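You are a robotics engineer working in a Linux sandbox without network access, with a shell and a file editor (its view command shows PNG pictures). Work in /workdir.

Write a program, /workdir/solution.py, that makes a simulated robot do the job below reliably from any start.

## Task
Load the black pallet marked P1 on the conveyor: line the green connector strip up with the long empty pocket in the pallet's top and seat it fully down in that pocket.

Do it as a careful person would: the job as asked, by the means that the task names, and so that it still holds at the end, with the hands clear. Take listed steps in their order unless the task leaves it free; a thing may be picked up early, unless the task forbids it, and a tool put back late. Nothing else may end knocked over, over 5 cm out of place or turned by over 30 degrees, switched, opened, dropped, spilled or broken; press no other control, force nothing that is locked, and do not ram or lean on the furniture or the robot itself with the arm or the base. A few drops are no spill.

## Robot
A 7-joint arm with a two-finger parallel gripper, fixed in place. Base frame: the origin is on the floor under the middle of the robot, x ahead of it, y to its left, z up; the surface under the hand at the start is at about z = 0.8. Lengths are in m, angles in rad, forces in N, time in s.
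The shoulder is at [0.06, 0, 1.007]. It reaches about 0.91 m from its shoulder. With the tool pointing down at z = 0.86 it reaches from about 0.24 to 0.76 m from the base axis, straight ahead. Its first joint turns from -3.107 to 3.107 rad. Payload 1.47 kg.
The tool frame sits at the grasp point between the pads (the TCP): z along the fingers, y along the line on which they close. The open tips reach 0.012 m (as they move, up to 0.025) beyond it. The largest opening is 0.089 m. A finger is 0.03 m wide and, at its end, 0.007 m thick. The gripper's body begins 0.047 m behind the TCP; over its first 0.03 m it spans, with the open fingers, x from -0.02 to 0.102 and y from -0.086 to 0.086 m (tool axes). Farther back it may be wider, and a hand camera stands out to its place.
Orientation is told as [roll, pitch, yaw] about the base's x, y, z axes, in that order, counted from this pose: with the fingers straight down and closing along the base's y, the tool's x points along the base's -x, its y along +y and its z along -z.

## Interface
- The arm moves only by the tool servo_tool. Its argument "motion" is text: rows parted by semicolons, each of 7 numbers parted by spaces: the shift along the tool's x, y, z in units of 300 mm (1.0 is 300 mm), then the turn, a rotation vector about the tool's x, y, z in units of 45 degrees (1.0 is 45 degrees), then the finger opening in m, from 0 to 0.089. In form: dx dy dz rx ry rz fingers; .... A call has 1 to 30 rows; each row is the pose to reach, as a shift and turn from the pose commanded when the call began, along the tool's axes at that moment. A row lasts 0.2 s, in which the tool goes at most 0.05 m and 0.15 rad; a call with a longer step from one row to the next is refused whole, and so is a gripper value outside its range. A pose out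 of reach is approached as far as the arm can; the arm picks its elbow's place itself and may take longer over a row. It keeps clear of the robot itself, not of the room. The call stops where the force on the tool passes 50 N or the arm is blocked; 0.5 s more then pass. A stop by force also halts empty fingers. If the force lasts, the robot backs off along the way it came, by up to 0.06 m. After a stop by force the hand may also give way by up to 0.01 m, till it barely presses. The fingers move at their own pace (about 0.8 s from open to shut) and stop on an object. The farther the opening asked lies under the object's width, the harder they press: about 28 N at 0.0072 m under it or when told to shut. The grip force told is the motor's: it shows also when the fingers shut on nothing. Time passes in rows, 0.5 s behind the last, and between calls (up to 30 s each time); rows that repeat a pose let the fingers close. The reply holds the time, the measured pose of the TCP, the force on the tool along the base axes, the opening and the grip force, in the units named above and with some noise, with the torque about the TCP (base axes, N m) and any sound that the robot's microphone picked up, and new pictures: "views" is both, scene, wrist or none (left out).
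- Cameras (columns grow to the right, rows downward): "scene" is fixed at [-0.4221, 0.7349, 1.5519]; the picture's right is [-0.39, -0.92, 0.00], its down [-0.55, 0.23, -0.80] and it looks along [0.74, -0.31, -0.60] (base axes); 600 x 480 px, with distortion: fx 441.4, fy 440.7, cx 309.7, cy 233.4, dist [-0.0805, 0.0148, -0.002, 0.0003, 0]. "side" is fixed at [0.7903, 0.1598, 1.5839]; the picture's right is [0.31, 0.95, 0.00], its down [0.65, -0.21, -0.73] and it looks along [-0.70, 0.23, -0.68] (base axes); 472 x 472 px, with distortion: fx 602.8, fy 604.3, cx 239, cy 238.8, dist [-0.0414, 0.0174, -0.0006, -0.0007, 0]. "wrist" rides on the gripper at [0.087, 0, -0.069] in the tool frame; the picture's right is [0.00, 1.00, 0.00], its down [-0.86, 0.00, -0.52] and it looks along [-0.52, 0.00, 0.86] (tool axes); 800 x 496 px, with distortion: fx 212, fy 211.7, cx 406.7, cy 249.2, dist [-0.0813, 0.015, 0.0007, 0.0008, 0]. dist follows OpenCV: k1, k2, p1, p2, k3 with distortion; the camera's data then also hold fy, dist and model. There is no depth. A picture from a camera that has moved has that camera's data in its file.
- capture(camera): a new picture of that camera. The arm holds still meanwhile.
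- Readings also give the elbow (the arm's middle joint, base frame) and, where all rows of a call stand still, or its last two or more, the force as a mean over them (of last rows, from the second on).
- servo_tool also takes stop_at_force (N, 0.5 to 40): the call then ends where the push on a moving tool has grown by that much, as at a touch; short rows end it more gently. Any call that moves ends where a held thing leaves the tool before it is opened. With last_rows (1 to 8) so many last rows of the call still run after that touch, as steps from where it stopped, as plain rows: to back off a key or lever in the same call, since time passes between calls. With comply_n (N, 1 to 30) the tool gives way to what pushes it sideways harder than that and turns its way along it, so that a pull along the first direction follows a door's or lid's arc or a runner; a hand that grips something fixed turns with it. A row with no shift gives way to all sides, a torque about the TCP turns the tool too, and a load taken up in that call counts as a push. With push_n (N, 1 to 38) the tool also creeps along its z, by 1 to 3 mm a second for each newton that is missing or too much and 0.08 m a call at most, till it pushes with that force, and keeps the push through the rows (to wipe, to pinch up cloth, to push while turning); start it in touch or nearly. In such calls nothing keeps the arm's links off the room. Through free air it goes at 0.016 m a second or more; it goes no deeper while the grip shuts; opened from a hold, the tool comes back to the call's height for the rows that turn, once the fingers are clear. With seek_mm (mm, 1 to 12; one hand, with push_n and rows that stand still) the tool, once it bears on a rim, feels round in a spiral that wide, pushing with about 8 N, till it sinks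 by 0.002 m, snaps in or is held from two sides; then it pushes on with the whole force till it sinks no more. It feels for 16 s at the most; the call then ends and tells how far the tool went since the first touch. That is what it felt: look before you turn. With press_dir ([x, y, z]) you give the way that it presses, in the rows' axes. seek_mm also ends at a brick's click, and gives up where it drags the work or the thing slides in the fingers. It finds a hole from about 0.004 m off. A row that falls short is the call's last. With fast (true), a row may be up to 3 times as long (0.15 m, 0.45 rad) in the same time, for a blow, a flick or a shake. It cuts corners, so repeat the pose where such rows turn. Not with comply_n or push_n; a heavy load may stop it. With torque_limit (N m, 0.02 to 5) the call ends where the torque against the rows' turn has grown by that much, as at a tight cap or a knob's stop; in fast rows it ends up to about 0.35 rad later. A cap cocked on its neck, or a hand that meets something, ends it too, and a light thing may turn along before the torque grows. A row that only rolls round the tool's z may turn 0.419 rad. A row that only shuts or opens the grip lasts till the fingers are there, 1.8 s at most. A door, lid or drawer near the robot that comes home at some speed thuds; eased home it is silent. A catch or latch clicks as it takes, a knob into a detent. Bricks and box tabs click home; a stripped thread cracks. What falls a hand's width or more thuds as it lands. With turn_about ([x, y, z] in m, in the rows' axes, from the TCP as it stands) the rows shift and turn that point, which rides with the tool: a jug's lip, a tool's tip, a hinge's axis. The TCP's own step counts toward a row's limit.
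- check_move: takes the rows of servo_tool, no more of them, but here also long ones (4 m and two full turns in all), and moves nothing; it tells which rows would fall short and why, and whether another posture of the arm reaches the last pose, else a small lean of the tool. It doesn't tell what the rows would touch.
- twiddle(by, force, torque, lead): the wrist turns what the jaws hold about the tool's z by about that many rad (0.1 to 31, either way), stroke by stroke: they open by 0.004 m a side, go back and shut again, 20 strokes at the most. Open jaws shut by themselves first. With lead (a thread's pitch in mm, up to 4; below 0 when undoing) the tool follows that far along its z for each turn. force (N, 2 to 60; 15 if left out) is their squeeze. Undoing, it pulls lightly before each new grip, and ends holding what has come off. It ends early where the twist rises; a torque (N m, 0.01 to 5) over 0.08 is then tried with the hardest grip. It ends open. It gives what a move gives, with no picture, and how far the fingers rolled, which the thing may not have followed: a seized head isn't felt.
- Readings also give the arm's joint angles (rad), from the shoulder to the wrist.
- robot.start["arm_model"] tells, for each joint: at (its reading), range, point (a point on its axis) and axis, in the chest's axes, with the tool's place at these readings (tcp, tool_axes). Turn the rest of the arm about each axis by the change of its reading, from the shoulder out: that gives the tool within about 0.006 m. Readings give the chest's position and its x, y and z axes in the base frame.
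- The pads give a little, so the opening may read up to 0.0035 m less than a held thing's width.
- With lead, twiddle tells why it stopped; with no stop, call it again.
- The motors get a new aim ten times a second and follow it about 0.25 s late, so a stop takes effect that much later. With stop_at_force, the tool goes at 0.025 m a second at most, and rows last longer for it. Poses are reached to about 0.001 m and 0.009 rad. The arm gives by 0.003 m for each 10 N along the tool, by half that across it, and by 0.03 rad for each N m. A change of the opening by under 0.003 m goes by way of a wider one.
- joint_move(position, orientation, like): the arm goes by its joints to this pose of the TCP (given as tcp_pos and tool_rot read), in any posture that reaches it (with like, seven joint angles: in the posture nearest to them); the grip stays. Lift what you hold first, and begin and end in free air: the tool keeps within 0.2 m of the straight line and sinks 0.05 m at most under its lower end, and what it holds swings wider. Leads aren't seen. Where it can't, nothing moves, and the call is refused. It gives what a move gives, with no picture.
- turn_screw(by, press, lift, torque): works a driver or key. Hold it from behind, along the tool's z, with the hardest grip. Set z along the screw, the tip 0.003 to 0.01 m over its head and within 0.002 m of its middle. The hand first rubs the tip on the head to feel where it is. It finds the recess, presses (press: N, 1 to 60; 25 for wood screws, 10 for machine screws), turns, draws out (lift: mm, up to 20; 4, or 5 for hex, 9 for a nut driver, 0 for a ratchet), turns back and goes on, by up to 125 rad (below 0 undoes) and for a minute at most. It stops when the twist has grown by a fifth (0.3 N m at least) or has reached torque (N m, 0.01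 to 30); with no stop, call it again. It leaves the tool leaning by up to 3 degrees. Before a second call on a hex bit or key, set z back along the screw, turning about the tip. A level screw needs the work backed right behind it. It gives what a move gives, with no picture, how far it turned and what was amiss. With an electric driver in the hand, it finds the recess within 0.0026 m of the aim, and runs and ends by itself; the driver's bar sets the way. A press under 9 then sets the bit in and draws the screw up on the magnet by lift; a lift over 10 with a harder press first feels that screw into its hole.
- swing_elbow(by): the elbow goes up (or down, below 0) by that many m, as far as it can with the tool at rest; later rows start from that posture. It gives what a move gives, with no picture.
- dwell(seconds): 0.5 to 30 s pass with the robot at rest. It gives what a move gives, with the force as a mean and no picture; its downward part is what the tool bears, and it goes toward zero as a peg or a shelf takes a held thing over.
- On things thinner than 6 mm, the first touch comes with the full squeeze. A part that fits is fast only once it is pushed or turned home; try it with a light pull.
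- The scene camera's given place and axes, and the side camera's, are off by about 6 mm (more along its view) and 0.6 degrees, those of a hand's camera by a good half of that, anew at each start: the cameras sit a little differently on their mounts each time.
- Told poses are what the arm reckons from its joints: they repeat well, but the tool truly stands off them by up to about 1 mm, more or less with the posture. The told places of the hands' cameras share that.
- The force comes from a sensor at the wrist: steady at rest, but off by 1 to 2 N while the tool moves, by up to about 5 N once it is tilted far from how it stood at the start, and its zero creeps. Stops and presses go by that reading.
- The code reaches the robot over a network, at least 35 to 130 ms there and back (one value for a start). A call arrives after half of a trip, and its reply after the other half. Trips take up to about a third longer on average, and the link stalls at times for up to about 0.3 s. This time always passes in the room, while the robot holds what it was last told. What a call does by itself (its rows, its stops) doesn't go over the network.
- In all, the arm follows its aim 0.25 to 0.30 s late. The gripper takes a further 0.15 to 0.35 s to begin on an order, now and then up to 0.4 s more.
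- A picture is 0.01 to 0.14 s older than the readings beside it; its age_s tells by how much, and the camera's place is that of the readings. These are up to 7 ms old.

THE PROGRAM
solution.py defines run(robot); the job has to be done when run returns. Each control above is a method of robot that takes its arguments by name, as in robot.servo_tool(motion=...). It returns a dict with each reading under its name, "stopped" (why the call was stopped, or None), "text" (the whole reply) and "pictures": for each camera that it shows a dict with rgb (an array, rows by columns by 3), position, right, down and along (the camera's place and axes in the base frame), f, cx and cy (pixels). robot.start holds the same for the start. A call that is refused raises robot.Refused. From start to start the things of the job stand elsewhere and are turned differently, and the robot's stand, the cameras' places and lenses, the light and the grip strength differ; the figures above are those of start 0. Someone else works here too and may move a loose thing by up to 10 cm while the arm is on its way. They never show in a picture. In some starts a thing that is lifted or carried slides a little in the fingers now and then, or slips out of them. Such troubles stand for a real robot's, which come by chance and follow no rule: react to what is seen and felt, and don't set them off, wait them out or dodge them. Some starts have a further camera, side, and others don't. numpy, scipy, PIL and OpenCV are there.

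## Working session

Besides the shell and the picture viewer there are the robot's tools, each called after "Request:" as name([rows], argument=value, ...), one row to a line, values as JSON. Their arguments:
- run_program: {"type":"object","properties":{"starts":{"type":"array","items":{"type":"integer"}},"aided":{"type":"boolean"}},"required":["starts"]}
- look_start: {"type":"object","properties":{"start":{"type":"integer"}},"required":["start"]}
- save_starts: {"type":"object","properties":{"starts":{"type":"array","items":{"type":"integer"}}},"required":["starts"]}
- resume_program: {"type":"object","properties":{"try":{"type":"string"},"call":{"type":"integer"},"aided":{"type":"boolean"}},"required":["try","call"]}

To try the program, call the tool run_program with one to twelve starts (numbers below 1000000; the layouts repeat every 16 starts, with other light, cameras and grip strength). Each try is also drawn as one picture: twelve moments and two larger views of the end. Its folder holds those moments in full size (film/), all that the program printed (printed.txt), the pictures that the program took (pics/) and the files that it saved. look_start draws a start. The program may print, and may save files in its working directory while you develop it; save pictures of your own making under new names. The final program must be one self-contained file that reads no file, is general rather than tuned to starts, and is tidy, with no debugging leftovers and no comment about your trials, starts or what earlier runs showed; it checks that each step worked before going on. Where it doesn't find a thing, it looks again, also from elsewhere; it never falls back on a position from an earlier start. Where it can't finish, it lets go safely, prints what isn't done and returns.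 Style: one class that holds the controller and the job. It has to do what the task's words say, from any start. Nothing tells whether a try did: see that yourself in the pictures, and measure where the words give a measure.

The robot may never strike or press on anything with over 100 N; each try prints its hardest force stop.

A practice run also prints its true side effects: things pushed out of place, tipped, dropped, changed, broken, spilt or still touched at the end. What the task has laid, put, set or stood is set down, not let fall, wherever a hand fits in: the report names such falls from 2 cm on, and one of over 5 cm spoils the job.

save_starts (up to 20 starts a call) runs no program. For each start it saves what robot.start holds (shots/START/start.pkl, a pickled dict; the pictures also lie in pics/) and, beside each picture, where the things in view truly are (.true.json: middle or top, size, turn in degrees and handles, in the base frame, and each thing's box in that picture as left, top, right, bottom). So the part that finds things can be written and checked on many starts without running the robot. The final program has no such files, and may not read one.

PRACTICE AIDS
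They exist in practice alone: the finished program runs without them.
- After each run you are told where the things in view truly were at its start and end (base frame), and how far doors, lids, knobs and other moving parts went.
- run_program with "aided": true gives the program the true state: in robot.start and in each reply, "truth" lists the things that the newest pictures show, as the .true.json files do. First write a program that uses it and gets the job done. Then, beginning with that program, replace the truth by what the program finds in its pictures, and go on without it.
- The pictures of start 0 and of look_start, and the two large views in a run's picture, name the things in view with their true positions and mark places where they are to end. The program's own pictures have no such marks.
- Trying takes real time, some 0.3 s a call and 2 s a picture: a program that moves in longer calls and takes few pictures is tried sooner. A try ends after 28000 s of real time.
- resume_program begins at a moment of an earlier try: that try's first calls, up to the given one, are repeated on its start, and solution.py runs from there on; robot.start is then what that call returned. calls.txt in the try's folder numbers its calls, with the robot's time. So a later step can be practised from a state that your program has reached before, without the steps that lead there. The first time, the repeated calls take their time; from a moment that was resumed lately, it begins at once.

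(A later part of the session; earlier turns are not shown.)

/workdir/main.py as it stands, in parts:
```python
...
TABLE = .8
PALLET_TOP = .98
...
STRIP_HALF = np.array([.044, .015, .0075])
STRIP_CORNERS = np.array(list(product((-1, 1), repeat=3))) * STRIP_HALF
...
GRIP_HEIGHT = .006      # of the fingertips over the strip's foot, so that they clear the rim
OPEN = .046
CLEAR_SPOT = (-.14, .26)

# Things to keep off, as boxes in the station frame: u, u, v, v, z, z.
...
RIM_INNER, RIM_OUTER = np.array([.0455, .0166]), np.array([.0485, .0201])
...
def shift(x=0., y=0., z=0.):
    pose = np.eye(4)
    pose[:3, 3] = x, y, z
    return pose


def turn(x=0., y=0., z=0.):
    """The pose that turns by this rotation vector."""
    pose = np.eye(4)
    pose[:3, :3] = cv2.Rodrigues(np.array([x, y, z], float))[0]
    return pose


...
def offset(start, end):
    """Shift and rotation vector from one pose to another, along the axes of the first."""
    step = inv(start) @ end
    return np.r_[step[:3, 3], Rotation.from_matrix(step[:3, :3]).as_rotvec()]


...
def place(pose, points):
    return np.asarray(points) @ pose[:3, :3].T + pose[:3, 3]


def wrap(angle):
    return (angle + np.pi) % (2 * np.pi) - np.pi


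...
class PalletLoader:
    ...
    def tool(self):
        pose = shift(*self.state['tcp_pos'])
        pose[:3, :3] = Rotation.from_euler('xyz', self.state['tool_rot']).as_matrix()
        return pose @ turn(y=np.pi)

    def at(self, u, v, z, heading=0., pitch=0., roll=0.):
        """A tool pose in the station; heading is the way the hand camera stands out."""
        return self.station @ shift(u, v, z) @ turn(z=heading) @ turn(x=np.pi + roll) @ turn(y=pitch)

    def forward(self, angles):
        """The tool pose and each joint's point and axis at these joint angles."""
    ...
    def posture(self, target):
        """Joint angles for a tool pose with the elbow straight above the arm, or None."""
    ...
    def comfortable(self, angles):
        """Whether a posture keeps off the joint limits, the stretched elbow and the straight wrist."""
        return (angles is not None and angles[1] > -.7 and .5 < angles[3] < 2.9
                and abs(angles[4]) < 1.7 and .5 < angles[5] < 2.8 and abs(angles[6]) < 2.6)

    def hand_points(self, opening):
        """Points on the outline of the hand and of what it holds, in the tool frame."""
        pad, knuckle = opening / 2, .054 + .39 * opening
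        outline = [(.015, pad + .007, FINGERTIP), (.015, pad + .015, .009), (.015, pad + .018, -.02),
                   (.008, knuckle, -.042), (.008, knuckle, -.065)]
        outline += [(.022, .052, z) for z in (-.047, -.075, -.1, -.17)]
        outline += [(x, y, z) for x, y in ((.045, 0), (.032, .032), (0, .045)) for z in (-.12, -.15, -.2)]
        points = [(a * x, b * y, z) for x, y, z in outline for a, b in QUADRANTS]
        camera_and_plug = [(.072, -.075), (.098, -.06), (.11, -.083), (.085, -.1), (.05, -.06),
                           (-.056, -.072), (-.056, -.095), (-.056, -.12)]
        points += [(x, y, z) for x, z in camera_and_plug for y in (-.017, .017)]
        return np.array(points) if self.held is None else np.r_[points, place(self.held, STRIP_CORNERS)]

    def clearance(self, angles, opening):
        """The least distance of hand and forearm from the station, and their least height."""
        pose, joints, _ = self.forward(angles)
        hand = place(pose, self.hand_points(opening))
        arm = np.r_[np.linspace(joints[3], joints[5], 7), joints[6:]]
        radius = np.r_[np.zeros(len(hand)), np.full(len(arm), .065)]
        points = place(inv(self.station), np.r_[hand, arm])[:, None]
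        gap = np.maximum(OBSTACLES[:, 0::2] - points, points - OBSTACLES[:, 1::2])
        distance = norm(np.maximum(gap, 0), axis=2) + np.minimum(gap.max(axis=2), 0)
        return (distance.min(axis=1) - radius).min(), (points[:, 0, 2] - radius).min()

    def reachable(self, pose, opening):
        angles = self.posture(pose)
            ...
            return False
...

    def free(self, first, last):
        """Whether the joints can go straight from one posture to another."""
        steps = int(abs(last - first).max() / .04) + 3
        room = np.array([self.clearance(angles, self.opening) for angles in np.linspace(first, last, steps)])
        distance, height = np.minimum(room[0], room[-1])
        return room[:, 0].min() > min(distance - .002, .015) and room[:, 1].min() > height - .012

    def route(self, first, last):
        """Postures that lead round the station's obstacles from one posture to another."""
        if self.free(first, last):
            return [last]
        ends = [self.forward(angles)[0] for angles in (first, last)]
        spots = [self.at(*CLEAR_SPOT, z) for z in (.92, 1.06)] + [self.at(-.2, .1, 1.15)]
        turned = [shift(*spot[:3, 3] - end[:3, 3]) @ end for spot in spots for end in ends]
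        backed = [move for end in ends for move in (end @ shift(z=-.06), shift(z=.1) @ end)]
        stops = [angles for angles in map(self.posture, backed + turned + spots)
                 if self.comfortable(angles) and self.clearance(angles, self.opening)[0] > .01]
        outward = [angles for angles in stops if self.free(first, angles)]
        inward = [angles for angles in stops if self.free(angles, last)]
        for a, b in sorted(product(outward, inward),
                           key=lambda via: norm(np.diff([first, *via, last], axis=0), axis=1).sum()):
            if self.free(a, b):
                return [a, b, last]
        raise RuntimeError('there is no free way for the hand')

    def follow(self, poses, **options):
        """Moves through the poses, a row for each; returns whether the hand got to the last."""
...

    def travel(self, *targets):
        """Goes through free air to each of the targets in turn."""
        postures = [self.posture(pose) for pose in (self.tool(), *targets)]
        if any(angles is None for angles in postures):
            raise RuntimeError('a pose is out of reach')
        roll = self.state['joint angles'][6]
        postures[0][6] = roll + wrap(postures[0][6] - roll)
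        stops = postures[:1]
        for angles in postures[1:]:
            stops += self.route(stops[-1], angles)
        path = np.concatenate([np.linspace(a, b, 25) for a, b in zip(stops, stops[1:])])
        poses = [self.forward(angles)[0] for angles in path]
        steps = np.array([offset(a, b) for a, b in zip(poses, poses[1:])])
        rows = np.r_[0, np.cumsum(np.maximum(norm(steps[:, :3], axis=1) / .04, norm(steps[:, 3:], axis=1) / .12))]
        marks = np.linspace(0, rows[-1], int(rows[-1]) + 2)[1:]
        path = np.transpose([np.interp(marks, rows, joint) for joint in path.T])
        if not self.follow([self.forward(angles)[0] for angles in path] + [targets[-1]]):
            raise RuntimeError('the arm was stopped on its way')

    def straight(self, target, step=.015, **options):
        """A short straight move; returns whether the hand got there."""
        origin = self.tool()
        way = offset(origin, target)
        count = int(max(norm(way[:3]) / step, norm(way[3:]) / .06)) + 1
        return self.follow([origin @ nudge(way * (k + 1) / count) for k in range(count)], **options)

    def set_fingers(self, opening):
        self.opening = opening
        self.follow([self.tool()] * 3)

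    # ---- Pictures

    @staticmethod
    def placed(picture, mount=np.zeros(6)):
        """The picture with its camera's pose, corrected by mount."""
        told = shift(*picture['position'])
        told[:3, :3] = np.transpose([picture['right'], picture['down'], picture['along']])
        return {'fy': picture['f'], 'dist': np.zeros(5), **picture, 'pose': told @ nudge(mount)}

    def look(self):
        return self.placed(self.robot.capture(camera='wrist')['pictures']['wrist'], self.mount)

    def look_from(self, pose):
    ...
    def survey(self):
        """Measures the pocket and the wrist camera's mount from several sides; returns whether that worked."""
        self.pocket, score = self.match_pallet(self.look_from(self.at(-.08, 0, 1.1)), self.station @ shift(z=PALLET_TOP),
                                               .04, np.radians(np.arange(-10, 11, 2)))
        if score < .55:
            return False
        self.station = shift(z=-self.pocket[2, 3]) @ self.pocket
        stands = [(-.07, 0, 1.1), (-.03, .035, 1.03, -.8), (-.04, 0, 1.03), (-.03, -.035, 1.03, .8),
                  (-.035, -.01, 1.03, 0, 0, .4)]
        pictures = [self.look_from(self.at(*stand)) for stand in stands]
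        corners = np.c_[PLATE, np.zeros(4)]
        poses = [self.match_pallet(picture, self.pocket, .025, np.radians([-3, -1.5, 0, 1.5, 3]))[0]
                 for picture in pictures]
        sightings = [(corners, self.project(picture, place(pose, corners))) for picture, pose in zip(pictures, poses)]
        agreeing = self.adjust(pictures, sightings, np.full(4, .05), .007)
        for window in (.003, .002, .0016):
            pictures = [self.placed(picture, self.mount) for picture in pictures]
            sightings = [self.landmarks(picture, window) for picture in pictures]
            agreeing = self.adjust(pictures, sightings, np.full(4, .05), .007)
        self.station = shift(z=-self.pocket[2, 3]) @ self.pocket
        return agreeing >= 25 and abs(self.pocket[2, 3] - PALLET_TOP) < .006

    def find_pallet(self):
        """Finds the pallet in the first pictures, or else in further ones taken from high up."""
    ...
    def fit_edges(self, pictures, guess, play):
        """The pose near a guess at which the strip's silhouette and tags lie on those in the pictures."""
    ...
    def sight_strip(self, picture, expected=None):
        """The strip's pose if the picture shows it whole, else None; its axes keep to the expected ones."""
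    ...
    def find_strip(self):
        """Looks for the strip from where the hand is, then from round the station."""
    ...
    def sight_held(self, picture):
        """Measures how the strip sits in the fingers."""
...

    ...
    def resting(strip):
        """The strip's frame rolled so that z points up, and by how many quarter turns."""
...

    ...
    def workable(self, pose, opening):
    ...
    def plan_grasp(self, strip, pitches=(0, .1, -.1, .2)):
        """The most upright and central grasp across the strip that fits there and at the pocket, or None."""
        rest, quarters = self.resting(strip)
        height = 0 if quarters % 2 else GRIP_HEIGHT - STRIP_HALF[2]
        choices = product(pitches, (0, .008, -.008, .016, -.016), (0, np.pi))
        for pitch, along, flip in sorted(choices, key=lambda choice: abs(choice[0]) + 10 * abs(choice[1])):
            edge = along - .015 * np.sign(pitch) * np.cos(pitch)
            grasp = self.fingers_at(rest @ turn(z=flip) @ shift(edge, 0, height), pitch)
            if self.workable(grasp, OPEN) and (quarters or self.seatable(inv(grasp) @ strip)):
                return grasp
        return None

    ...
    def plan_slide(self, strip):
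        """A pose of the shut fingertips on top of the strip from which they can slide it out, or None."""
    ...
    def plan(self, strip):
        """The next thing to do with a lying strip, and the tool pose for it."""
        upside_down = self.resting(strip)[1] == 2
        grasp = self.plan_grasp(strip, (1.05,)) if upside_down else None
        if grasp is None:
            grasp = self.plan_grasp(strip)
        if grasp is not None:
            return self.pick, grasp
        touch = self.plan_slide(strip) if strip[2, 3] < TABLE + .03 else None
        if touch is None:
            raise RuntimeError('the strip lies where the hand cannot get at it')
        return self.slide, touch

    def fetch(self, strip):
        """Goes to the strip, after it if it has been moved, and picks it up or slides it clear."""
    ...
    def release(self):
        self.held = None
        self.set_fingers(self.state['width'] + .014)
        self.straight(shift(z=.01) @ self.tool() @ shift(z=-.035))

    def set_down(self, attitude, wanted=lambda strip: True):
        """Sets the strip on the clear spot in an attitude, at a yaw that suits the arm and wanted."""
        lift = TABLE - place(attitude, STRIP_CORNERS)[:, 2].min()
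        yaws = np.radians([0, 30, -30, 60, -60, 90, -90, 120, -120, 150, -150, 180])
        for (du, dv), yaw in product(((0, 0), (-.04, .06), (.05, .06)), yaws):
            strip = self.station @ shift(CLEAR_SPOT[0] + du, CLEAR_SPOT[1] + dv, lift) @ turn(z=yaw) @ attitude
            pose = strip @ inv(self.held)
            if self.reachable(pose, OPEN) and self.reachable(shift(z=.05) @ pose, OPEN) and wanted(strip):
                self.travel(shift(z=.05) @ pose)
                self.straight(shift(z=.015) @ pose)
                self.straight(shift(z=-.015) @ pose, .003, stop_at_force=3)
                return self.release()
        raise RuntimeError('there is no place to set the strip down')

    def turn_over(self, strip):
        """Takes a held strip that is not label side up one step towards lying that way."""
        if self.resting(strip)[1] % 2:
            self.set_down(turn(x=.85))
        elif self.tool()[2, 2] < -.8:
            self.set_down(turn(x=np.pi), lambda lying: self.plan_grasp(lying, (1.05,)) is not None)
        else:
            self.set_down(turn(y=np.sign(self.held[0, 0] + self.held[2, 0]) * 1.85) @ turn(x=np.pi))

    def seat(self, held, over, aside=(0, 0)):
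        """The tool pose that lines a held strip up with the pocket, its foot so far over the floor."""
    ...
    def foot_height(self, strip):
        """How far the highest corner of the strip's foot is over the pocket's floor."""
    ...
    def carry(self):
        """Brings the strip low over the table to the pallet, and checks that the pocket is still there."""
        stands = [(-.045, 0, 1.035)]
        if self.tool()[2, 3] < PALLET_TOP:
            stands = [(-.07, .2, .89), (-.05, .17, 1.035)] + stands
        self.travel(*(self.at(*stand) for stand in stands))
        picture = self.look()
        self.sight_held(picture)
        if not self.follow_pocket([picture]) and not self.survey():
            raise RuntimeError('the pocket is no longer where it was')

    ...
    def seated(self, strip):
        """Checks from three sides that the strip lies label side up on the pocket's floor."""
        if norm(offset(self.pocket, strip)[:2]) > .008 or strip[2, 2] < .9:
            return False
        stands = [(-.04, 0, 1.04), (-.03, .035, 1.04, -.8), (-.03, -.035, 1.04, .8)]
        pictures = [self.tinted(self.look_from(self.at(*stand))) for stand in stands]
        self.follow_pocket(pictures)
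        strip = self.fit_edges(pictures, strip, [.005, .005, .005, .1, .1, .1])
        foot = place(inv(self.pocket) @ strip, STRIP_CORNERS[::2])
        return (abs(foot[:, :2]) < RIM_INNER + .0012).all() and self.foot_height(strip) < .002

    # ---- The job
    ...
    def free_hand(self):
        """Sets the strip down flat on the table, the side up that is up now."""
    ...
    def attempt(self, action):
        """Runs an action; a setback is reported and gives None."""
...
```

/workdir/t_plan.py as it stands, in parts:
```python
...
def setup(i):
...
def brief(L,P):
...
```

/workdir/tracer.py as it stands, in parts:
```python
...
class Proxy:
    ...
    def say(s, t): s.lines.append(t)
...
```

```bash
cd /workdir && python - <<'EOF'
s=open('main.py').read()
def rep(a,b):
    global s
    assert s.count(a)==1,(s.count(a),a)
    s=s.replace(a,b)
rep("angles[1] > -.7 and .5 < angles[3] < 2.9","angles[1] > -.7 and .6 < angles[3] < 2.9")
a=s.index('    def travel(');b=s.index('    def straight(')
s=s[:a]+'''    def change_posture(self, angles):
        """Goes to a posture by the joints, if the way is free; returns whether the arm is there."""
        if self.held is not None or not self.free(np.array(self.state['joint angles']), angles):
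            return False
        pose = self.forward(angles)[0] @ turn(y=np.pi)
        orientation = Rotation.from_matrix(pose[:3, :3]).as_euler('xyz')
        try:
            self.state = self.robot.joint_move(position=pose[:3, 3].tolist(), orientation=orientation.tolist(),
                                               like=angles.tolist())
        except self.robot.Refused:
            return False
        if self.state['stopped']:
            raise RuntimeError('the arm was stopped on its way')
        return True

    def travel(self, *targets):
        """Goes through free air to each of the targets in turn, gently when it holds the strip."""
        actual = np.array(self.state['joint angles'])
        here, *postures = [self.posture(pose) for pose in (self.tool(), *targets)]
        if any(angles is None for angles in postures):
            raise RuntimeError('a pose is out of reach')
        stops = [actual if here is None else np.r_[here[:6], actual[6] + wrap(here[6] - actual[6])]]
        for angles in postures:
            stops += self.route(stops[-1], angles)
        if (here is None or abs(actual - here).max() > .4) and self.change_posture(stops[1]):
            stops[0] = stops[1]
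        path = np.concatenate([np.linspace(a, b, 25) for a, b in zip(stops, stops[1:])])
        poses = [self.forward(angles)[0] for angles in path]
        steps = np.array([offset(a, b) for a, b in zip(poses, poses[1:])])
        stride = .04 if self.held is None else .022
        rows = np.r_[0, np.cumsum(np.maximum(norm(steps[:, :3], axis=1) / stride, norm(steps[:, 3:], axis=1) / .12))]
        marks = np.linspace(0, rows[-1], int(rows[-1]) + 2)[1:]
        path = np.transpose([np.interp(marks, rows, joint) for joint in path.T])
        if not self.follow([self.forward(angles)[0] for angles in path] + [targets[-1]]):
            raise RuntimeError('the arm was stopped on its way')

'''+s[b:]
rep("(-.035, -.01, 1.03, 0, 0, .4)]","(-.04, -.01, 1.03, 0, .15, .4)]")
rep('''        grasp = self.plan_grasp(strip, (1.05,)) if upside_down else None
''','''        on_table = strip[2, 3] < TABLE + .03
        grasp = self.plan_grasp(strip, (1.05,)) if upside_down and on_table else None
''')
rep('''self.plan_slide(strip) if strip[2, 3] < TABLE + .03 else None''','''self.plan_slide(strip) if on_table else None''')
rep('''        self.straight(shift(z=.01) @ self.tool() @ shift(z=-.035))
''','''        back = shift(z=.01) @ self.tool() @ shift(z=-.035)
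        self.straight(back if self.reachable(back, OPEN) else self.tool() @ shift(z=-.02))

    def corridor(self):
        """Poses that lead a held strip from low over the table onto the pallet, never over the open conveyor."""
        sag = place(self.held, STRIP_CORNERS)[:, 2].max()
        low, high = TABLE + sag + .06, PALLET_TOP + sag + .02
        return [self.at(*stand) for stand in ((-.07, .2, low), (-.06, .17, high, -.6), (-.02, .09, high, -1.1),
                                              (-.01, .01, high, -1.1), (-.01, 0, high))]
''')
rep('''                self.travel(shift(z=.05) @ pose)
''','''                way_down = self.corridor()[-2::-1] if self.tool()[2, 3] > PALLET_TOP else []
                self.travel(*way_down, shift(z=.05) @ pose)
''')
rep('''            self.set_down(turn(x=.85))''','''            self.set_down(turn(x=-.85 * np.sign(self.held[2, 1])))''')
rep('''        """Brings the strip low over the table to the pallet, and checks that the pocket is still there."""
        stands = [(-.045, 0, 1.035)]
        if self.tool()[2, 3] < PALLET_TOP:
            stands = [(-.07, .2, .89), (-.05, .17, 1.035)] + stands
        self.travel(*(self.at(*stand) for stand in stands))
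''','''        """Brings the strip over the pallet, and checks that the pocket is still there."""
        self.travel(*self.corridor()[-1 if self.tool()[2, 3] > PALLET_TOP else 0:])
''')
rep('''        if norm(offset(self.pocket, strip)[:2]) > .008 or strip[2, 2] < .9:
            return False
''','''        if norm(offset(self.pocket, strip)[:2]) > .008 or abs(strip[2, 2]) < .9:
            return False
''')
rep('''        strip = self.fit_edges(pictures, strip, [.005, .005, .005, .1, .1, .1])
        foot = place(inv(self.pocket) @ strip, STRIP_CORNERS[::2])
        return (abs(foot[:, :2]) < RIM_INNER + .0012).all() and self.foot_height(strip) < .002
''','''        strip = self.sight_strip(pictures[0])
        if strip is None or strip[2, 2] < .9:
            return False
        strip = self.fit_edges(pictures, strip, [.005, .005, .005, .1, .1, .1])
        foot = place(inv(self.pocket) @ strip, STRIP_CORNERS[::2])
        return (abs(foot[:, :2]) < RIM_INNER + .0012).all() and self.foot_height(strip) < .002
''')
open('main.py','w').write(s)
EOF
cat > t_turn.py <<'EOF'
from t_plan import *
class Stop(Exception): pass
for i in range(16):
    L,th=setup(i);out=[]
    def trav(*t): raise Stop(t[-1])
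    L.travel=trav
    def tryit(G,g):
        L.held=inv(g)@G;L.tool=lambda:g
        try: L.turn_over(G)
        except Stop as s:
            P=shift(z=-.05)@s.args[0];r=brief(L,P);S=P@L.held;L.held=None;return r,S
        except RuntimeError as e: L.held=None;return 'FAIL',None
    for q in (1,3):
        G=L.station@shift(-.1,.25,.815)@turn(z=.5)@turn(x=q*np.pi/2);a,g=L.plan(G);out.append(tryit(G,g)[0][:16])
    G=L.station@shift(-.1,.25,.8075)@turn(z=1.2)@turn(x=np.pi);g=L.plan_grasp(G);r,S=tryit(G,g);out.append('flat '+r[:14])
    if S is not None:
        a,g=L.plan(S);out.append('grasp '+brief(L,g));r,S=tryit(S,g);out.append('topple '+r)
    # corridor
    L.held=shift(z=.0225)@turn(x=np.pi);Q=[L.posture(p) for p in L.corridor()]
    print(i,' | '.join(out),'corr',''.join('y' if L.free(a,b) else 'N' for a,b in zip(Q,Q[1:])),'%.2f'%min(q[3] for q in Q),flush=True)
EOF
python t_turn.py
```

```text
0 FAIL | FAIL | flat FAIL corr yyyy 1.62
1 FAIL | FAIL | flat FAIL corr yyyy 1.09
2 FAIL | FAIL | flat FAIL corr yyyy 1.12
3 FAIL | FAIL | flat FAIL corr yyyy 0.77
4 FAIL | FAIL | flat FAIL corr yyyy 1.58
5 FAIL | FAIL | flat FAIL corr yyyy 1.65
6 FAIL | FAIL | flat FAIL corr yyyy 1.38
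7 FAIL | FAIL | flat FAIL corr yyyy 0.97
8 FAIL | FAIL | flat FAIL corr yyyy 1.51
9 FAIL | FAIL | flat FAIL corr yyyy 1.61
10 FAIL | FAIL | flat FAIL corr yyyy 1.35
11 FAIL | FAIL | flat FAIL corr yyyy 1.38
12 FAIL | FAIL | flat FAIL corr yyyy 1.38
13 FAIL | FAIL | flat FAIL corr yyyy 1.77
14 FAIL | FAIL | flat FAIL corr yyyy 1.36
15 FAIL | FAIL | flat FAIL corr yyyy 0.77
```

```bash
cd /workdir && sed -i "s/except RuntimeError as e: L.held=None;return 'FAIL',None/except RuntimeError as e: L.held=None;return 'FAIL '+str(e),None/" t_turn.py && timeout 20 python t_turn.py | head -2; grep -n "def set_down" -A 16 main.py; sed -n 1,12p t_coarse.py
```

```text
0 FAIL there is no | FAIL there is no | flat FAIL there is  corr yyyy 1.62
1 FAIL there is no | FAIL there is no | flat FAIL there is  corr yyyy 1.09
794:    def set_down(self, attitude, wanted=lambda strip: True):
795-        """Sets the strip on the clear spot in an attitude, at a yaw that suits the arm and wanted."""
796-        lift = TABLE - place(attitude, STRIP_CORNERS)[:, 2].min()
797-        yaws = np.radians([0, 30, -30, 60, -60, 90, -90, 120, -120, 150, -150, 180])
798-        for (du, dv), yaw in product(((0, 0), (-.04, .06), (.05, .06)), yaws):
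799-            strip = self.station @ shift(CLEAR_SPOT[0] + du, CLEAR_SPOT[1] + dv, lift) @ turn(z=yaw) @ attitude
800-            pose = strip @ inv(self.held)
801-            if self.reachable(pose, OPEN) and self.reachable(shift(z=.05) @ pose, OPEN) and wanted(strip):
802-                way_down = self.corridor()[-2::-1] if self.tool()[2, 3] > PALLET_TOP else []
803-                self.travel(*way_down, shift(z=.05) @ pose)
804-                self.straight(shift(z=.015) @ pose)
805-                self.straight(shift(z=-.015) @ pose, .003, stop_at_force=3)
806-                return self.release()
807-        raise RuntimeError('there is no place to set the strip down')
808-
809-    def turn_over(self, strip):
810-        """Takes a held strip that is not label side up one step towards lying that way."""
import sys,time,types
from main import *
import dev
def loader(start):
    return PalletLoader(types.SimpleNamespace(start=start,Refused=KeyError))
if __name__=='__main__':
  for i in map(int,sys.argv[1:]):
    s,th=dev.load(i);L=loader(s);T=shift(*th['P1 pocket']['top'])@turn(z=np.radians(th['P1 pocket']['yaw']))
    out=[]
    for cams in (('scene','wrist'),('scene','wrist','side')):
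        t=time.time();P,lead=L.spot_pallet([L.placed(s['pictures'][c]) for c in cams]);o=offset(T,P)
        out.append('%s %.0f lead %.2f %.1fs'%((o[:2]*1000).round(),np.degrees(o[5]),lead,time.time()-t))Traceback (most recent call last):
  File "/workdir/t_turn.py", line 20, in <module>
    print(i,' | '.join(out),'corr',''.join('y' if L.free(a,b) else 'N' for a,b in zip(Q,Q[1:])),'%.2f'%min(q[3] for q in Q),flush=True)
    ~~~~~^^^^^^^^^^^^^^^^^^^^^^^^^^^^^^^^^^^^^^^^^^^^^^^^^^^^^^^^^^^^^^^^^^^^^^^^^^^^^^^^^^^^^^^^^^^^^^^^^^^^^^^^^^^^^^^^^^^^^^^^^^^^^^
BrokenPipeError: [Errno 32] Broken pipe
Exception ignored on flushing sys.stdout:
BrokenPipeError: [Errno 32] Broken pipe
```

```bash
cd /workdir && wc -l main.py && grep -o "def [a-z_]*" main.py | sort | uniq -d; python - <<'EOF'
from t_plan import *
L,th=setup(0)
G=L.station@shift(-.1,.25,.8075)@turn(z=1.2)@turn(x=np.pi);g=L.plan_grasp(G);L.held=inv(g)@G;print(L.held.round(3),L.resting(G)[1],g[2,2])
for yaw in (0,.5,1,1.5,2,2.5,3,-.5,-1,-1.5,-2,-2.5):
    S=L.station@shift(-.14,.26,.8075)@turn(z=yaw)@turn(x=np.pi);P=S@inv(L.held);print(yaw,L.reachable(P,OPEN),L.plan_grasp(S,(1.05,)) is not None)
G=L.station@shift(-.1,.25,.815)@turn(z=.5)@turn(x=np.pi/2);L.held=None;a,g=L.plan(G);L.held=inv(g)@G;print(L.held.round(3))
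att=turn(x=-.85*np.sign(L.held[2,1]));lift=TABLE-place(att,STRIP_CORNERS)[:,2].min()
for yaw in (0,.5,1,1.5,2,2.5,3,-.5,-1,-1.5,-2,-2.5):
    P=L.station@shift(-.14,.26,lift)@turn(z=yaw)@att@inv(L.held);q=L.posture(P);print(yaw,q if q is None else (q.round(1),L.clearance(q,OPEN)))
EOF
```

```text
929 main.py
def misses
def run
[[ 1.     0.    -0.     0.   ]
 [-0.     1.    -0.     0.   ]
 [ 0.     0.     1.     0.023]
 [ 0.     0.     0.     1.   ]] 2 -1.0
0 True False
0.5 True False
1 True False
1.5 True False
2 True False
2.5 True False
3 True False
-0.5 True False
-1 True False
-1.5 True False
-2 True False
-2.5 False False
[[ 1.    -0.    -0.     0.   ]
 [-0.     0.     1.    -0.   ]
 [ 0.    -1.     0.     0.024]
 [ 0.     0.     0.     1.   ]]
0 (array([ 1.6,  0.6,  0. ,  1.6, -0.5,  1.5,  1. ]), (np.float64(0.131000191460153), np.float64(0.7964196800626782)))
0.5 (array([ 1.7,  0.4,  0. ,  2. , -0.7,  1.2,  0.8]), (np.float64(0.1492725569349282), np.float64(0.7964196465078506)))
1 (array([ 1.6,  0.2,  0. ,  2.3, -1.1,  0.8,  0.7]), (np.float64(0.1385820623889844), np.float64(0.7964199197603329)))
1.5 (array([ 1.5,  0.1,  0. ,  2.5, -1.6,  0.5,  0.6]), (np.float64(0.09470245482823664), np.float64(0.7964199103453288)))
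2 (array([ 1.5,  0.2,  0. ,  2.7,  0.4, -0.5, -1.7]), (np.float64(0.05654112268361129), np.float64(0.7963951278359581)))
2.5 (array([1.4, 0.1, 0. , 2.5, 2. , 0.2, 2.4]), (np.float64(0.020087231043433407), np.float64(0.7964199777802816)))
3 (array([1.2, 0.1, 0. , 2.4, 1.3, 0.6, 2.5]), (np.float64(-0.0005632155896620333), np.float64(0.7964221301641603)))
-0.5 (array([ 1.5,  0.8,  0. ,  1.3, -0.2,  1.7,  1.3]), (np.float64(0.10450584768779062), np.float64(0.7964089503178688)))
-1 (array([1.4, 0.9, 0. , 1.1, 0. , 1.8, 1.6]), (np.float64(0.0736468741922158), np.float64(0.7963886305176081)))
-1.5 (array([1.2, 0.8, 0. , 1.3, 0.2, 1.7, 1.9]), (np.float64(0.05014993119257924), np.float64(0.7964035259813216)))
-2 (array([1.1, 0.6, 0. , 1.6, 0.5, 1.5, 2.1]), (np.float64(0.05025281609442596), np.float64(0.7963814677893062)))
-2.5 (array([1. , 0.4, 0. , 2. , 0.7, 1.2, 2.3]), (np.float64(0.021143798084863677), np.float64(0.7964192321264904)))
```

```bash
cd /workdir && python - <<'EOF'
s=open('main.py').read()
def rep(a,b):
    global s
    assert s.count(a)==1,(s.count(a),a)
    s=s.replace(a,b)
rep('''    def hand_points(self, opening):
        """Points on the outline of the hand and of what it holds, in the tool frame."""''','''    @staticmethod
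    def hand_points(opening, held):
        """Points on the outline of the hand and of what it holds, in the tool frame."""''')
rep("return np.array(points) if self.held is None else np.r_[points, place(self.held, STRIP_CORNERS)]","return np.array(points) if held is None else np.r_[points, place(held, STRIP_CORNERS)]")
rep("def clearance(self, angles, opening):","def clearance(self, angles, opening, held=None):")
rep("self.hand_points(opening))","self.hand_points(opening, held))")
rep('''        room = np.array([self.clearance(angles, self.opening) for angles in np.linspace(first, last, steps)])
''','''        room = np.array([self.clearance(angles, self.state['width'], self.held)
                         for angles in np.linspace(first, last, steps)])
''')
rep("self.clearance(angles, self.opening)[0] > .01]","self.clearance(angles, OPEN, self.held)[0] > .01]")
rep("if self.reachable(pose, OPEN) and self.reachable(shift(z=.05) @ pose, OPEN) and wanted(strip):","if self.workable(pose, self.state['width'] + RELEASE) and wanted(strip):")
rep("self.set_fingers(self.state['width'] + .014)","self.set_fingers(self.state['width'] + RELEASE)")
rep("OPEN = .046\n","OPEN = .046\nRELEASE = .014          # by how much the fingers open to let go\n")
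rep("height = 0 if quarters % 2 else GRIP_HEIGHT - STRIP_HALF[2]","height = .003 if quarters % 2 else GRIP_HEIGHT - STRIP_HALF[2]")
open('main.py','w').write(s)
s=open('t_turn.py').read()
s=s.replace("L.held=inv(g)@G;L.tool=lambda:g","L.held=inv(g)@G;L.tool=lambda:g;L.state=dict(L.state,width=.015 if L.resting(G)[1]%2 else .03)").replace("; # corridor","")
s=s.replace("    # corridor\n","    L.state['width']=.03\n")
open('t_turn.py','w').write(s)
EOF
python t_turn.py | cut -c1-230
```

```text
0 h 0 lean 41 q [  | h 60 lean 41 q [ | flat h -30 lean 0 q | grasp h -30 lean 60 q [ 1.8  0.3  0.   2.3 -1.3  1.1  2.5] cl 0.142 | topple h -30 lean 46 q [1.1 0.6 0.  1.5 0.5 1.6 0.6] cl 0.035 corr yyyy 1.62
1 h 30 lean 41 q [ | h 60 lean 41 q [ | flat h -30 lean 0 q | grasp h -30 lean 60 q [ 1.9  0.7  0.   1.6 -1.2  1.2  2.3] cl 0.142 | topple h 120 lean 46 q [ 1.8  1.   0.   1.  -0.7  1.6 -0.9] cl 0.155 corr yyyy 1.09
2 h -0 lean 41 q [ | h 60 lean 41 q [ | flat h 60 lean 0 q  | grasp h 60 lean 60 q [-0.5  0.2  0.   2.4  1.3  1.1 -2.6] cl 0.036 | topple h 30 lean 46 q [ 0.   0.5  0.   1.7 -0.3  1.6 -0.4] cl 0.055 corr yyyy 1.12
3 h 30 lean 41 q [ | h -150 lean 41 q | flat h -30 lean 0 q | grasp h -30 lean 60 q [ 1.7  0.7  0.   1.7 -1.3  1.1  2.3] cl 0.142 | topple h 120 lean 46 q [ 1.7  0.9  0.   1.1 -0.7  1.5 -1. ] cl 0.167 corr yyyy 0.77
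4 h 0 lean 41 q [  | h 60 lean 41 q [ | flat h -30 lean 0 q | grasp h -30 lean 60 q [ 1.9  0.4  0.   2.1 -1.2  1.2  2.5] cl 0.142 | topple h -30 lean 46 q [1.1 0.7 0.  1.5 0.6 1.6 0.7] cl 0.035 corr yyyy 1.58
5 h -0 lean 41 q [ | h 60 lean 41 q [ | flat h -30 lean 0 q | grasp h -30 lean 60 q [ 1.1  0.4  0.   2.1 -1.2  1.2  2.5] cl 0.142 | topple h -30 lean 46 q [0.4 0.6 0.  1.5 0.6 1.5 0.7] cl 0.035 corr yyyy 1.65
6 h 30 lean 41 q [ | h 60 lean 41 q [ | flat h 0 lean 0 q [ | grasp h 0 lean 60 q [ 1.9  0.4  0.   2.2 -1.7  0.9  2.5] cl 0.093 | topple h -30 lean 46 q [1.3 0.8 0.  1.2 0.7 1.6 0.8] cl 0.034 corr yyyy 1.38
7 h 0 lean 41 q [  | h 60 lean 41 q [ | flat h -30 lean 0 q | grasp h -30 lean 60 q [ 1.5  0.4  0.   2.2 -1.5  1.   2.5] cl 0.142 | topple h 90 lean 46 q [ 1.5  0.8  0.   1.2 -0.6  1.6 -0.7] cl 0.169 corr yyyy 0.97
8 h 0 lean 41 q [  | h 60 lean 41 q [ | flat h -30 lean 0 q | grasp h -30 lean 60 q [ 1.9  0.6  0.   1.9 -1.2  1.2  2.4] cl 0.142 | topple h -30 lean 46 q [1.2 0.8 0.  1.4 0.6 1.6 0.8] cl 0.035 corr yyyy 1.51
9 h 0 lean 41 q [  | h 60 lean 41 q [ | flat h -30 lean 0 q | grasp h -30 lean 60 q [ 1.7  0.2  0.   2.4 -1.4  1.1  2.6] cl 0.142 | topple h -30 lean 46 q [1.  0.6 0.  1.6 0.5 1.6 0.6] cl 0.036 corr yyyy 1.61
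10 h 0 lean 41 q [  | h 60 lean 41 q [ | flat h -30 lean 0 q | grasp h -30 lean 60 q [ 1.7  0.4  0.   2.2 -1.4  1.1  2.5] cl 0.142 | topple h -30 lean 46 q [1.  0.8 0.  1.2 0.5 1.7 0.7] cl 0.035 corr yyyy 1.35
11 h 30 lean 41 q [ | h 60 lean 41 q [ | flat h 0 lean 0 q [ | grasp h 0 lean 60 q [ 1.9  0.4  0.   2.2 -1.7  0.9  2.5] cl 0.093 | topple h -30 lean 46 q [1.3 0.8 0.  1.2 0.7 1.6 0.8] cl 0.034 corr yyyy 1.38
12 h 30 lean 41 q [ | h 60 lean 41 q [ | flat h 0 lean 0 q [ | grasp h 0 lean 60 q [ 1.9  0.4  0.   2.2 -1.7  0.9  2.5] cl 0.093 | topple h -30 lean 46 q [1.3 0.8 0.  1.2 0.7 1.6 0.8] cl 0.034 corr yyyy 1.38
13 h -0 lean 41 q [ | h 60 lean 41 q [ | flat h 0 lean 0 q [ | grasp h 0 lean 60 q [ 1.2  0.3  0.   2.4 -1.6  0.9  2.6] cl 0.098 | topple h -30 lean 46 q [0.5 0.6 0.  1.7 0.7 1.4 0.7] cl 0.035 corr yyyy 1.77
14 h 0 lean 41 q [  | h 60 lean 41 q [ | flat h -30 lean 0 q | grasp h -30 lean 60 q [ 1.7  0.4  0.   2.2 -1.4  1.1  2.5] cl 0.142 | topple h -30 lean 46 q [1.  0.8 0.  1.2 0.5 1.7 0.7] cl 0.035 corr yyyy 1.36
15 h 30 lean 41 q [ | h -150 lean 41 q | flat h -30 lean 0 q | grasp h -30 lean 60 q [ 1.7  0.7  0.   1.7 -1.3  1.1  2.3] cl 0.142 | topple h 120 lean 46 q [ 1.7  0.9  0.   1.1 -0.7  1.5 -1. ] cl 0.167 corr yyyy 0.77
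```

```bash
cd /workdir && cat > scen.py <<'EOF'


def SCENARIO(L):
    P = L.robot
    rng = np.random.default_rng(int(P.start['pictures']['wrist']['rgb'].sum()))
    def state():
        S = P.strip
        return '%s yaw %.0f tilt %s' % ((place(inv(L.station), S['centre']) * 1000).round(), (S['yaw'] - np.degrees(np.arctan2(L.station[1, 0], L.station[0, 0])) + 90) % 180 - 90, S['tilt'])
    def grab():
        for _ in range(8):
            try:
                if L.opening != OPEN: L.set_fingers(OPEN)
                L.fetch(L.find_strip())
                if L.held is not None: L.sight_held(L.look()); return
            except RuntimeError as e: P.say('grab: %s' % e)
        raise SystemExit
    def let_go():
        L.held = None; L.set_fingers(.06); L.set_fingers(.06)
    def drop(v):
        def f():
            c = L.corridor(); high = L.tool()[2, 3] > PALLET_TOP
            stand = L.at(np.interp(v, [.01, .09, .17], [-.01, -.02, -.06]), v, c[1][2, 3], np.interp(v, [.09, .17], [-1.1, -.6]), rng.uniform(-.2, .2), rng.uniform(-.1, .1))
            L.travel(*([c[3]] if high else c[:2]), stand); let_go()
        return f
    def rolled(sign):
        def f():
            if L.tool()[2, 3] > PALLET_TOP: L.travel(*L.corridor()[-2::-1])
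            for h in np.radians([0, 30, -30, 60, -60, 90, -90, 120, -120]):
                p = L.at(-.12, .27, .9, h, 0, sign * 1.15)
                if L.reachable(p, .06): break
            L.travel(p); let_go(); L.straight(p @ shift(z=-.05))
        return f
    def flipped():
        L.free_hand()
        orig = L.orient
        L.orient = lambda pic, s, e: orig(pic, s, e) @ (turn(x=np.pi) if L.held is None and norm(offset(s, pic['pose'])[:3]) < .21 else np.eye(4))
        for _ in range(5):
            L.attempt(L.step if L.held is None else L.free_hand); L.look()
            if P.strip['tilt'] > 170 and L.held is None: break
        L.orient = orig
    def rim(dx, dy, yaw):
        def f():
            L.carry()
            p = L.pocket @ shift(dx, dy, 0) @ turn(z=yaw) @ inv(L.pocket) @ L.seat(L.held, .012)
            L.straight(p); L.straight(shift(z=-.012) @ p, .002, stop_at_force=3); L.release()
        return f
    M = dict(flip=flipped, rollp=rolled(1), rollm=rolled(-1), d14=drop(.14), d10=drop(.1), d08=drop(.08), d065=drop(.065), d05=drop(.05), d02=drop(.02),
             rimx=rim(-.004, 0, 0), rimX=rim(.0035, 0, 0), rimy=rim(0, .0035, 0), rimY=rim(0, -.003, 0), rimyaw=rim(0, 0, .12))
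    L.set_fingers(OPEN); L.find_pallet()
    names = list(rng.permutation(POOL)[:COUNT])
    for name in names:
        P.say('#### ' + name)
        try:
            grab(); M[name]()
        except RuntimeError as e: P.say('mishap failed: %s' % e)
        except SystemExit: print('grab failed'); break
        L.look(); before = state(); n = len(P.log); steps = 0; done = False
        while not done and steps < 10:
            steps += 1
            try: done = (L.step if L.held is None else L.free_hand)()
            except (RuntimeError, P.Refused) as e: P.say('setback: %s' % e)
        line = '%s: %s -> %s steps %d calls %d-%d: %s' % (name, before, done, steps, n + 1, len(P.log), state()); P.say(line); print(line)
        if not done: break
EOF
(cat main.py tracer.py scen.py; echo "POOL=['flip','rollp','rollm'];COUNT=3") > solution.py
```

```text
(no output)
```

Request:
run_program(starts=[48,51,50,61], aided=true)

```text
start 48: the program ran to its end; ended at 283 s after 180 calls; force stops 0; side effects: none; picture: runs/009_start48/film.png
truly, at the start (base frame, m): connector strip middle [0.054, 0.659, 0.807], turned -63.0 degrees; P1 pocket top [0.444, 0.386, 0.98], turned 45.0 degrees
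truly, at the end (base frame, m): connector strip middle [0.444, 0.387, 0.987], turned 45.0 degrees; P1 pocket top [0.444, 0.386, 0.98], turned 45.0 degrees; workpiece pallet middle [0.434, 0.386, 0.959], turned 45.0 degrees; left end switch plunger middle [0.288, 0.242, 0.954], slid to -0.0 (shut 0.0, open 0.004); press lever middle [0.602, 0.084, 1.114], turned to -0.0 degrees (shut 0.0, open 100.0); tester lid middle [0.73, 0.26, 0.863], turned to -0.0 degrees (shut 0.0, open 100.0); press ram middle [0.598, 0.032, 0.995], slid to 0.0 (shut 0.0, open 0.052); test button middle [0.818, 0.24, 0.847], slid to -0.0 (shut 0.0, open 0.004)
truly, parts that move: press lever turns from 0 (shut) to 100 (open) degrees: -0 at the start, -0 to -0 on the way, -0 at the end; press ram slides from 0 (shut) to 52 (open) mm: 0 at the start, 0 to 0 on the way, 0 at the end; tester lid turns from 0 (shut) to 100 (open) degrees: -0 at the start, -0 to -0 on the way, -0 at the end; left end switch plunger slides from 0 (shut) to 4 (open) mm: -0 at the start, -0 to -0 on the way, -0 at the end; test button slides from 0 (shut) to 4 (open) mm: -0 at the start, -0 to -0 on the way, -0 at the end
rollm: [-143.  190.  807.] yaw -16 tilt 180 -> True steps 5 calls 28-98: [  0.   0. 987.] yaw 0 tilt 0
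rollp: [-88. 298. 807.] yaw 70 tilt 180 -> False steps 10 calls 116-180: [  0.   0. 987.] yaw 0 tilt 0

start 51: the program crashed; ended at 2 s after 1 calls; force stops 0; side effects: none; picture: runs/009_start51/film.png
truly, at the start (base frame, m): connector strip middle [0.163, 0.611, 0.807], turned -13.0 degrees; P1 pocket top [0.445, 0.528, 0.98], turned 45.0 degrees
truly, at the end (base frame, m): connector strip middle [0.163, 0.611, 0.807], turned -13.0 degrees; P1 pocket top [0.445, 0.528, 0.98], turned 45.0 degrees
Traceback (most recent call last):
ValueError: not enough values to unpack (expected 2, got 0)

During handling of the above exception, another exception occurred:

Traceback (most recent call last):
  File "solution.py", line 976, in run
    try: SCENARIO(L) if 'SCENARIO' in globals() else L.run()
         ~~~~~~~~^^^
  File "solution.py", line 1027, in SCENARIO
    L.set_fingers(OPEN); L.find_pallet()
                         ~~~~~~~~~~~~~^^
  File "solution.py", line 960, in g
    r = f(*a, **k); out = r if isinstance(r, (bool, np.bool_, type(None))) else ''
  File "solution.py", line 484, in find_pallet
    pictures.append(self.look_from(lookout))
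                    ~~~~~~~~~~~~~~^^^^^^^^^
  File "solution.py", line 290, in look_from
    self.travel(pose)
    ~~~~~~~~~~~^^^^^^
  File "solution.py", line 960, in g
    r = f(*a, **k); out = r if isinstance(r, (bool, np.bool_, type(None))) else ''
  File "solution.py", line 253, in travel
    stops += self.route(stops[-1], angles)
             ~~~~~~~~~~^^^^^^^^^^^^^^^^^^^
  File "solution.py", line 200, in route
    if self.free(first, last):
       ~~~~~~~~~^^^^^^^^^^^^^
  File "solution.py", line 193, in free
    room = np.array([self.clearance(angles, self.state['width'], self.held)
                     ~~~~~~~~~~~~~~^^^^^^^^^^^^^^^^^^^^^^^^^^^^^^^^^^^^^^^^
  File "solution.py", line 178, in clearance
    points = place(inv(self.station), np.r_[hand, arm])[:, None]
                   ~~~^^^^^^^^^^^^^^
numpy.linalg.LinAlgError: 0-dimensional array given. Array must be at least two-dimensional

start 50: the program ran to its end; ended at 286 s after 185 calls; force stops 0; side effects: none; picture: runs/009_start50/film.png
truly, at the start (base frame, m): connector strip middle [0.629, 0.047, 0.807], turned -100.0 degrees; P1 pocket top [0.588, -0.341, 0.98], turned 0.0 degrees; left end switch plunger middle [0.375, -0.333, 0.954], slid to -0.0 (shut 0.0, open 0.004)
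truly, at the end (base frame, m): connector strip middle [0.588, -0.342, 0.987], turned 0.0 degrees; P1 pocket top [0.588, -0.341, 0.98], turned 0.0 degrees; workpiece pallet middle [0.58, -0.334, 0.959], turned 0.0 degrees; left end switch plunger middle [0.375, -0.333, 0.954], slid to -0.0 (shut 0.0, open 0.004); press lever middle [0.485, -0.666, 1.114], turned to -0.0 degrees (shut 0.0, open 100.0); tester lid middle [0.7, -0.633, 0.863], turned to -0.0 degrees (shut 0.0, open 100.0); press ram middle [0.445, -0.7, 0.995], slid to 0.0 (shut 0.0, open 0.052); test button middle [0.748, -0.709, 0.847], slid to -0.0 (shut 0.0, open 0.004)
truly, parts that move: left end switch plunger slides from 0 (shut) to 4 (open) mm: -0 at the start, -0 to -0 on the way, -0 at the end; press lever turns from 0 (shut) to 100 (open) degrees: -0 at the start, -0 to -0 on the way, -0 at the end; press ram slides from 0 (shut) to 52 (open) mm: 0 at the start, 0 to 0 on the way, 0 at the end; tester lid turns from 0 (shut) to 100 (open) degrees: -0 at the start, -0 to -0 on the way, -0 at the end; test button slides from 0 (shut) to 4 (open) mm: -0 at the start, -0 to -0 on the way, -0 at the end
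rollp: [-166.  259.  807.] yaw 62 tilt 180 -> False steps 10 calls 55-185: [  0.  -0. 987.] yaw -0 tilt 0

start 61: the program ran to its end; ended at 386 s after 258 calls; force stops 0; side effects: none; picture: runs/009_start61/film.png
truly, at the start (base frame, m): connector strip middle [0.571, 0.431, 0.807], turned -24.0 degrees; P1 pocket top [0.538, 0.109, 0.98], turned 0.0 degrees
truly, at the end (base frame, m): connector strip middle [0.539, 0.109, 0.987], turned -180.0 degrees; P1 pocket top [0.538, 0.109, 0.98], turned 0.0 degrees; workpiece pallet middle [0.53, 0.116, 0.959], turned 0.0 degrees; left end switch plunger middle [0.325, 0.117, 0.954], slid to -0.0 (shut 0.0, open 0.004); press lever middle [0.435, -0.216, 1.114], turned to -0.0 degrees (shut 0.0, open 100.0); tester lid middle [0.65, -0.183, 0.863], turned to -0.0 degrees (shut 0.0, open 100.0); press ram middle [0.395, -0.25, 0.995], slid to 0.0 (shut 0.0, open 0.052); test button middle [0.698, -0.259, 0.847], slid to -0.0 (shut 0.0, open 0.004)
truly, parts that move: press lever turns from 0 (shut) to 100 (open) degrees: -0 at the start, -0 to -0 on the way, -0 at the end; press ram slides from 0 (shut) to 52 (open) mm: 0 at the start, 0 to 0 on the way, 0 at the end; tester lid turns from 0 (shut) to 100 (open) degrees: -0 at the start, -0 to -0 on the way, -0 at the end; left end switch plunger slides from 0 (shut) to 4 (open) mm: -0 at the start, -0 to -0 on the way, -0 at the end; test button slides from 0 (shut) to 4 (open) mm: -0 at the start, -0 to -0 on the way, -0 at the end
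rollp: [-25. 361. 807.] yaw 29 tilt 0 -> True steps 3 calls 34-73: [  0.   0. 987.] yaw 0 tilt 0
rollm: [-83. 206. 807.] yaw -14 tilt 0 -> True steps 6 calls 86-142: [  0.   0. 987.] yaw 0 tilt 0
flip: [-142.  295.  807.] yaw -90 tilt 180 -> True steps 6 calls 178-258: [  1.   0. 987.] yaw 0 tilt 0
```

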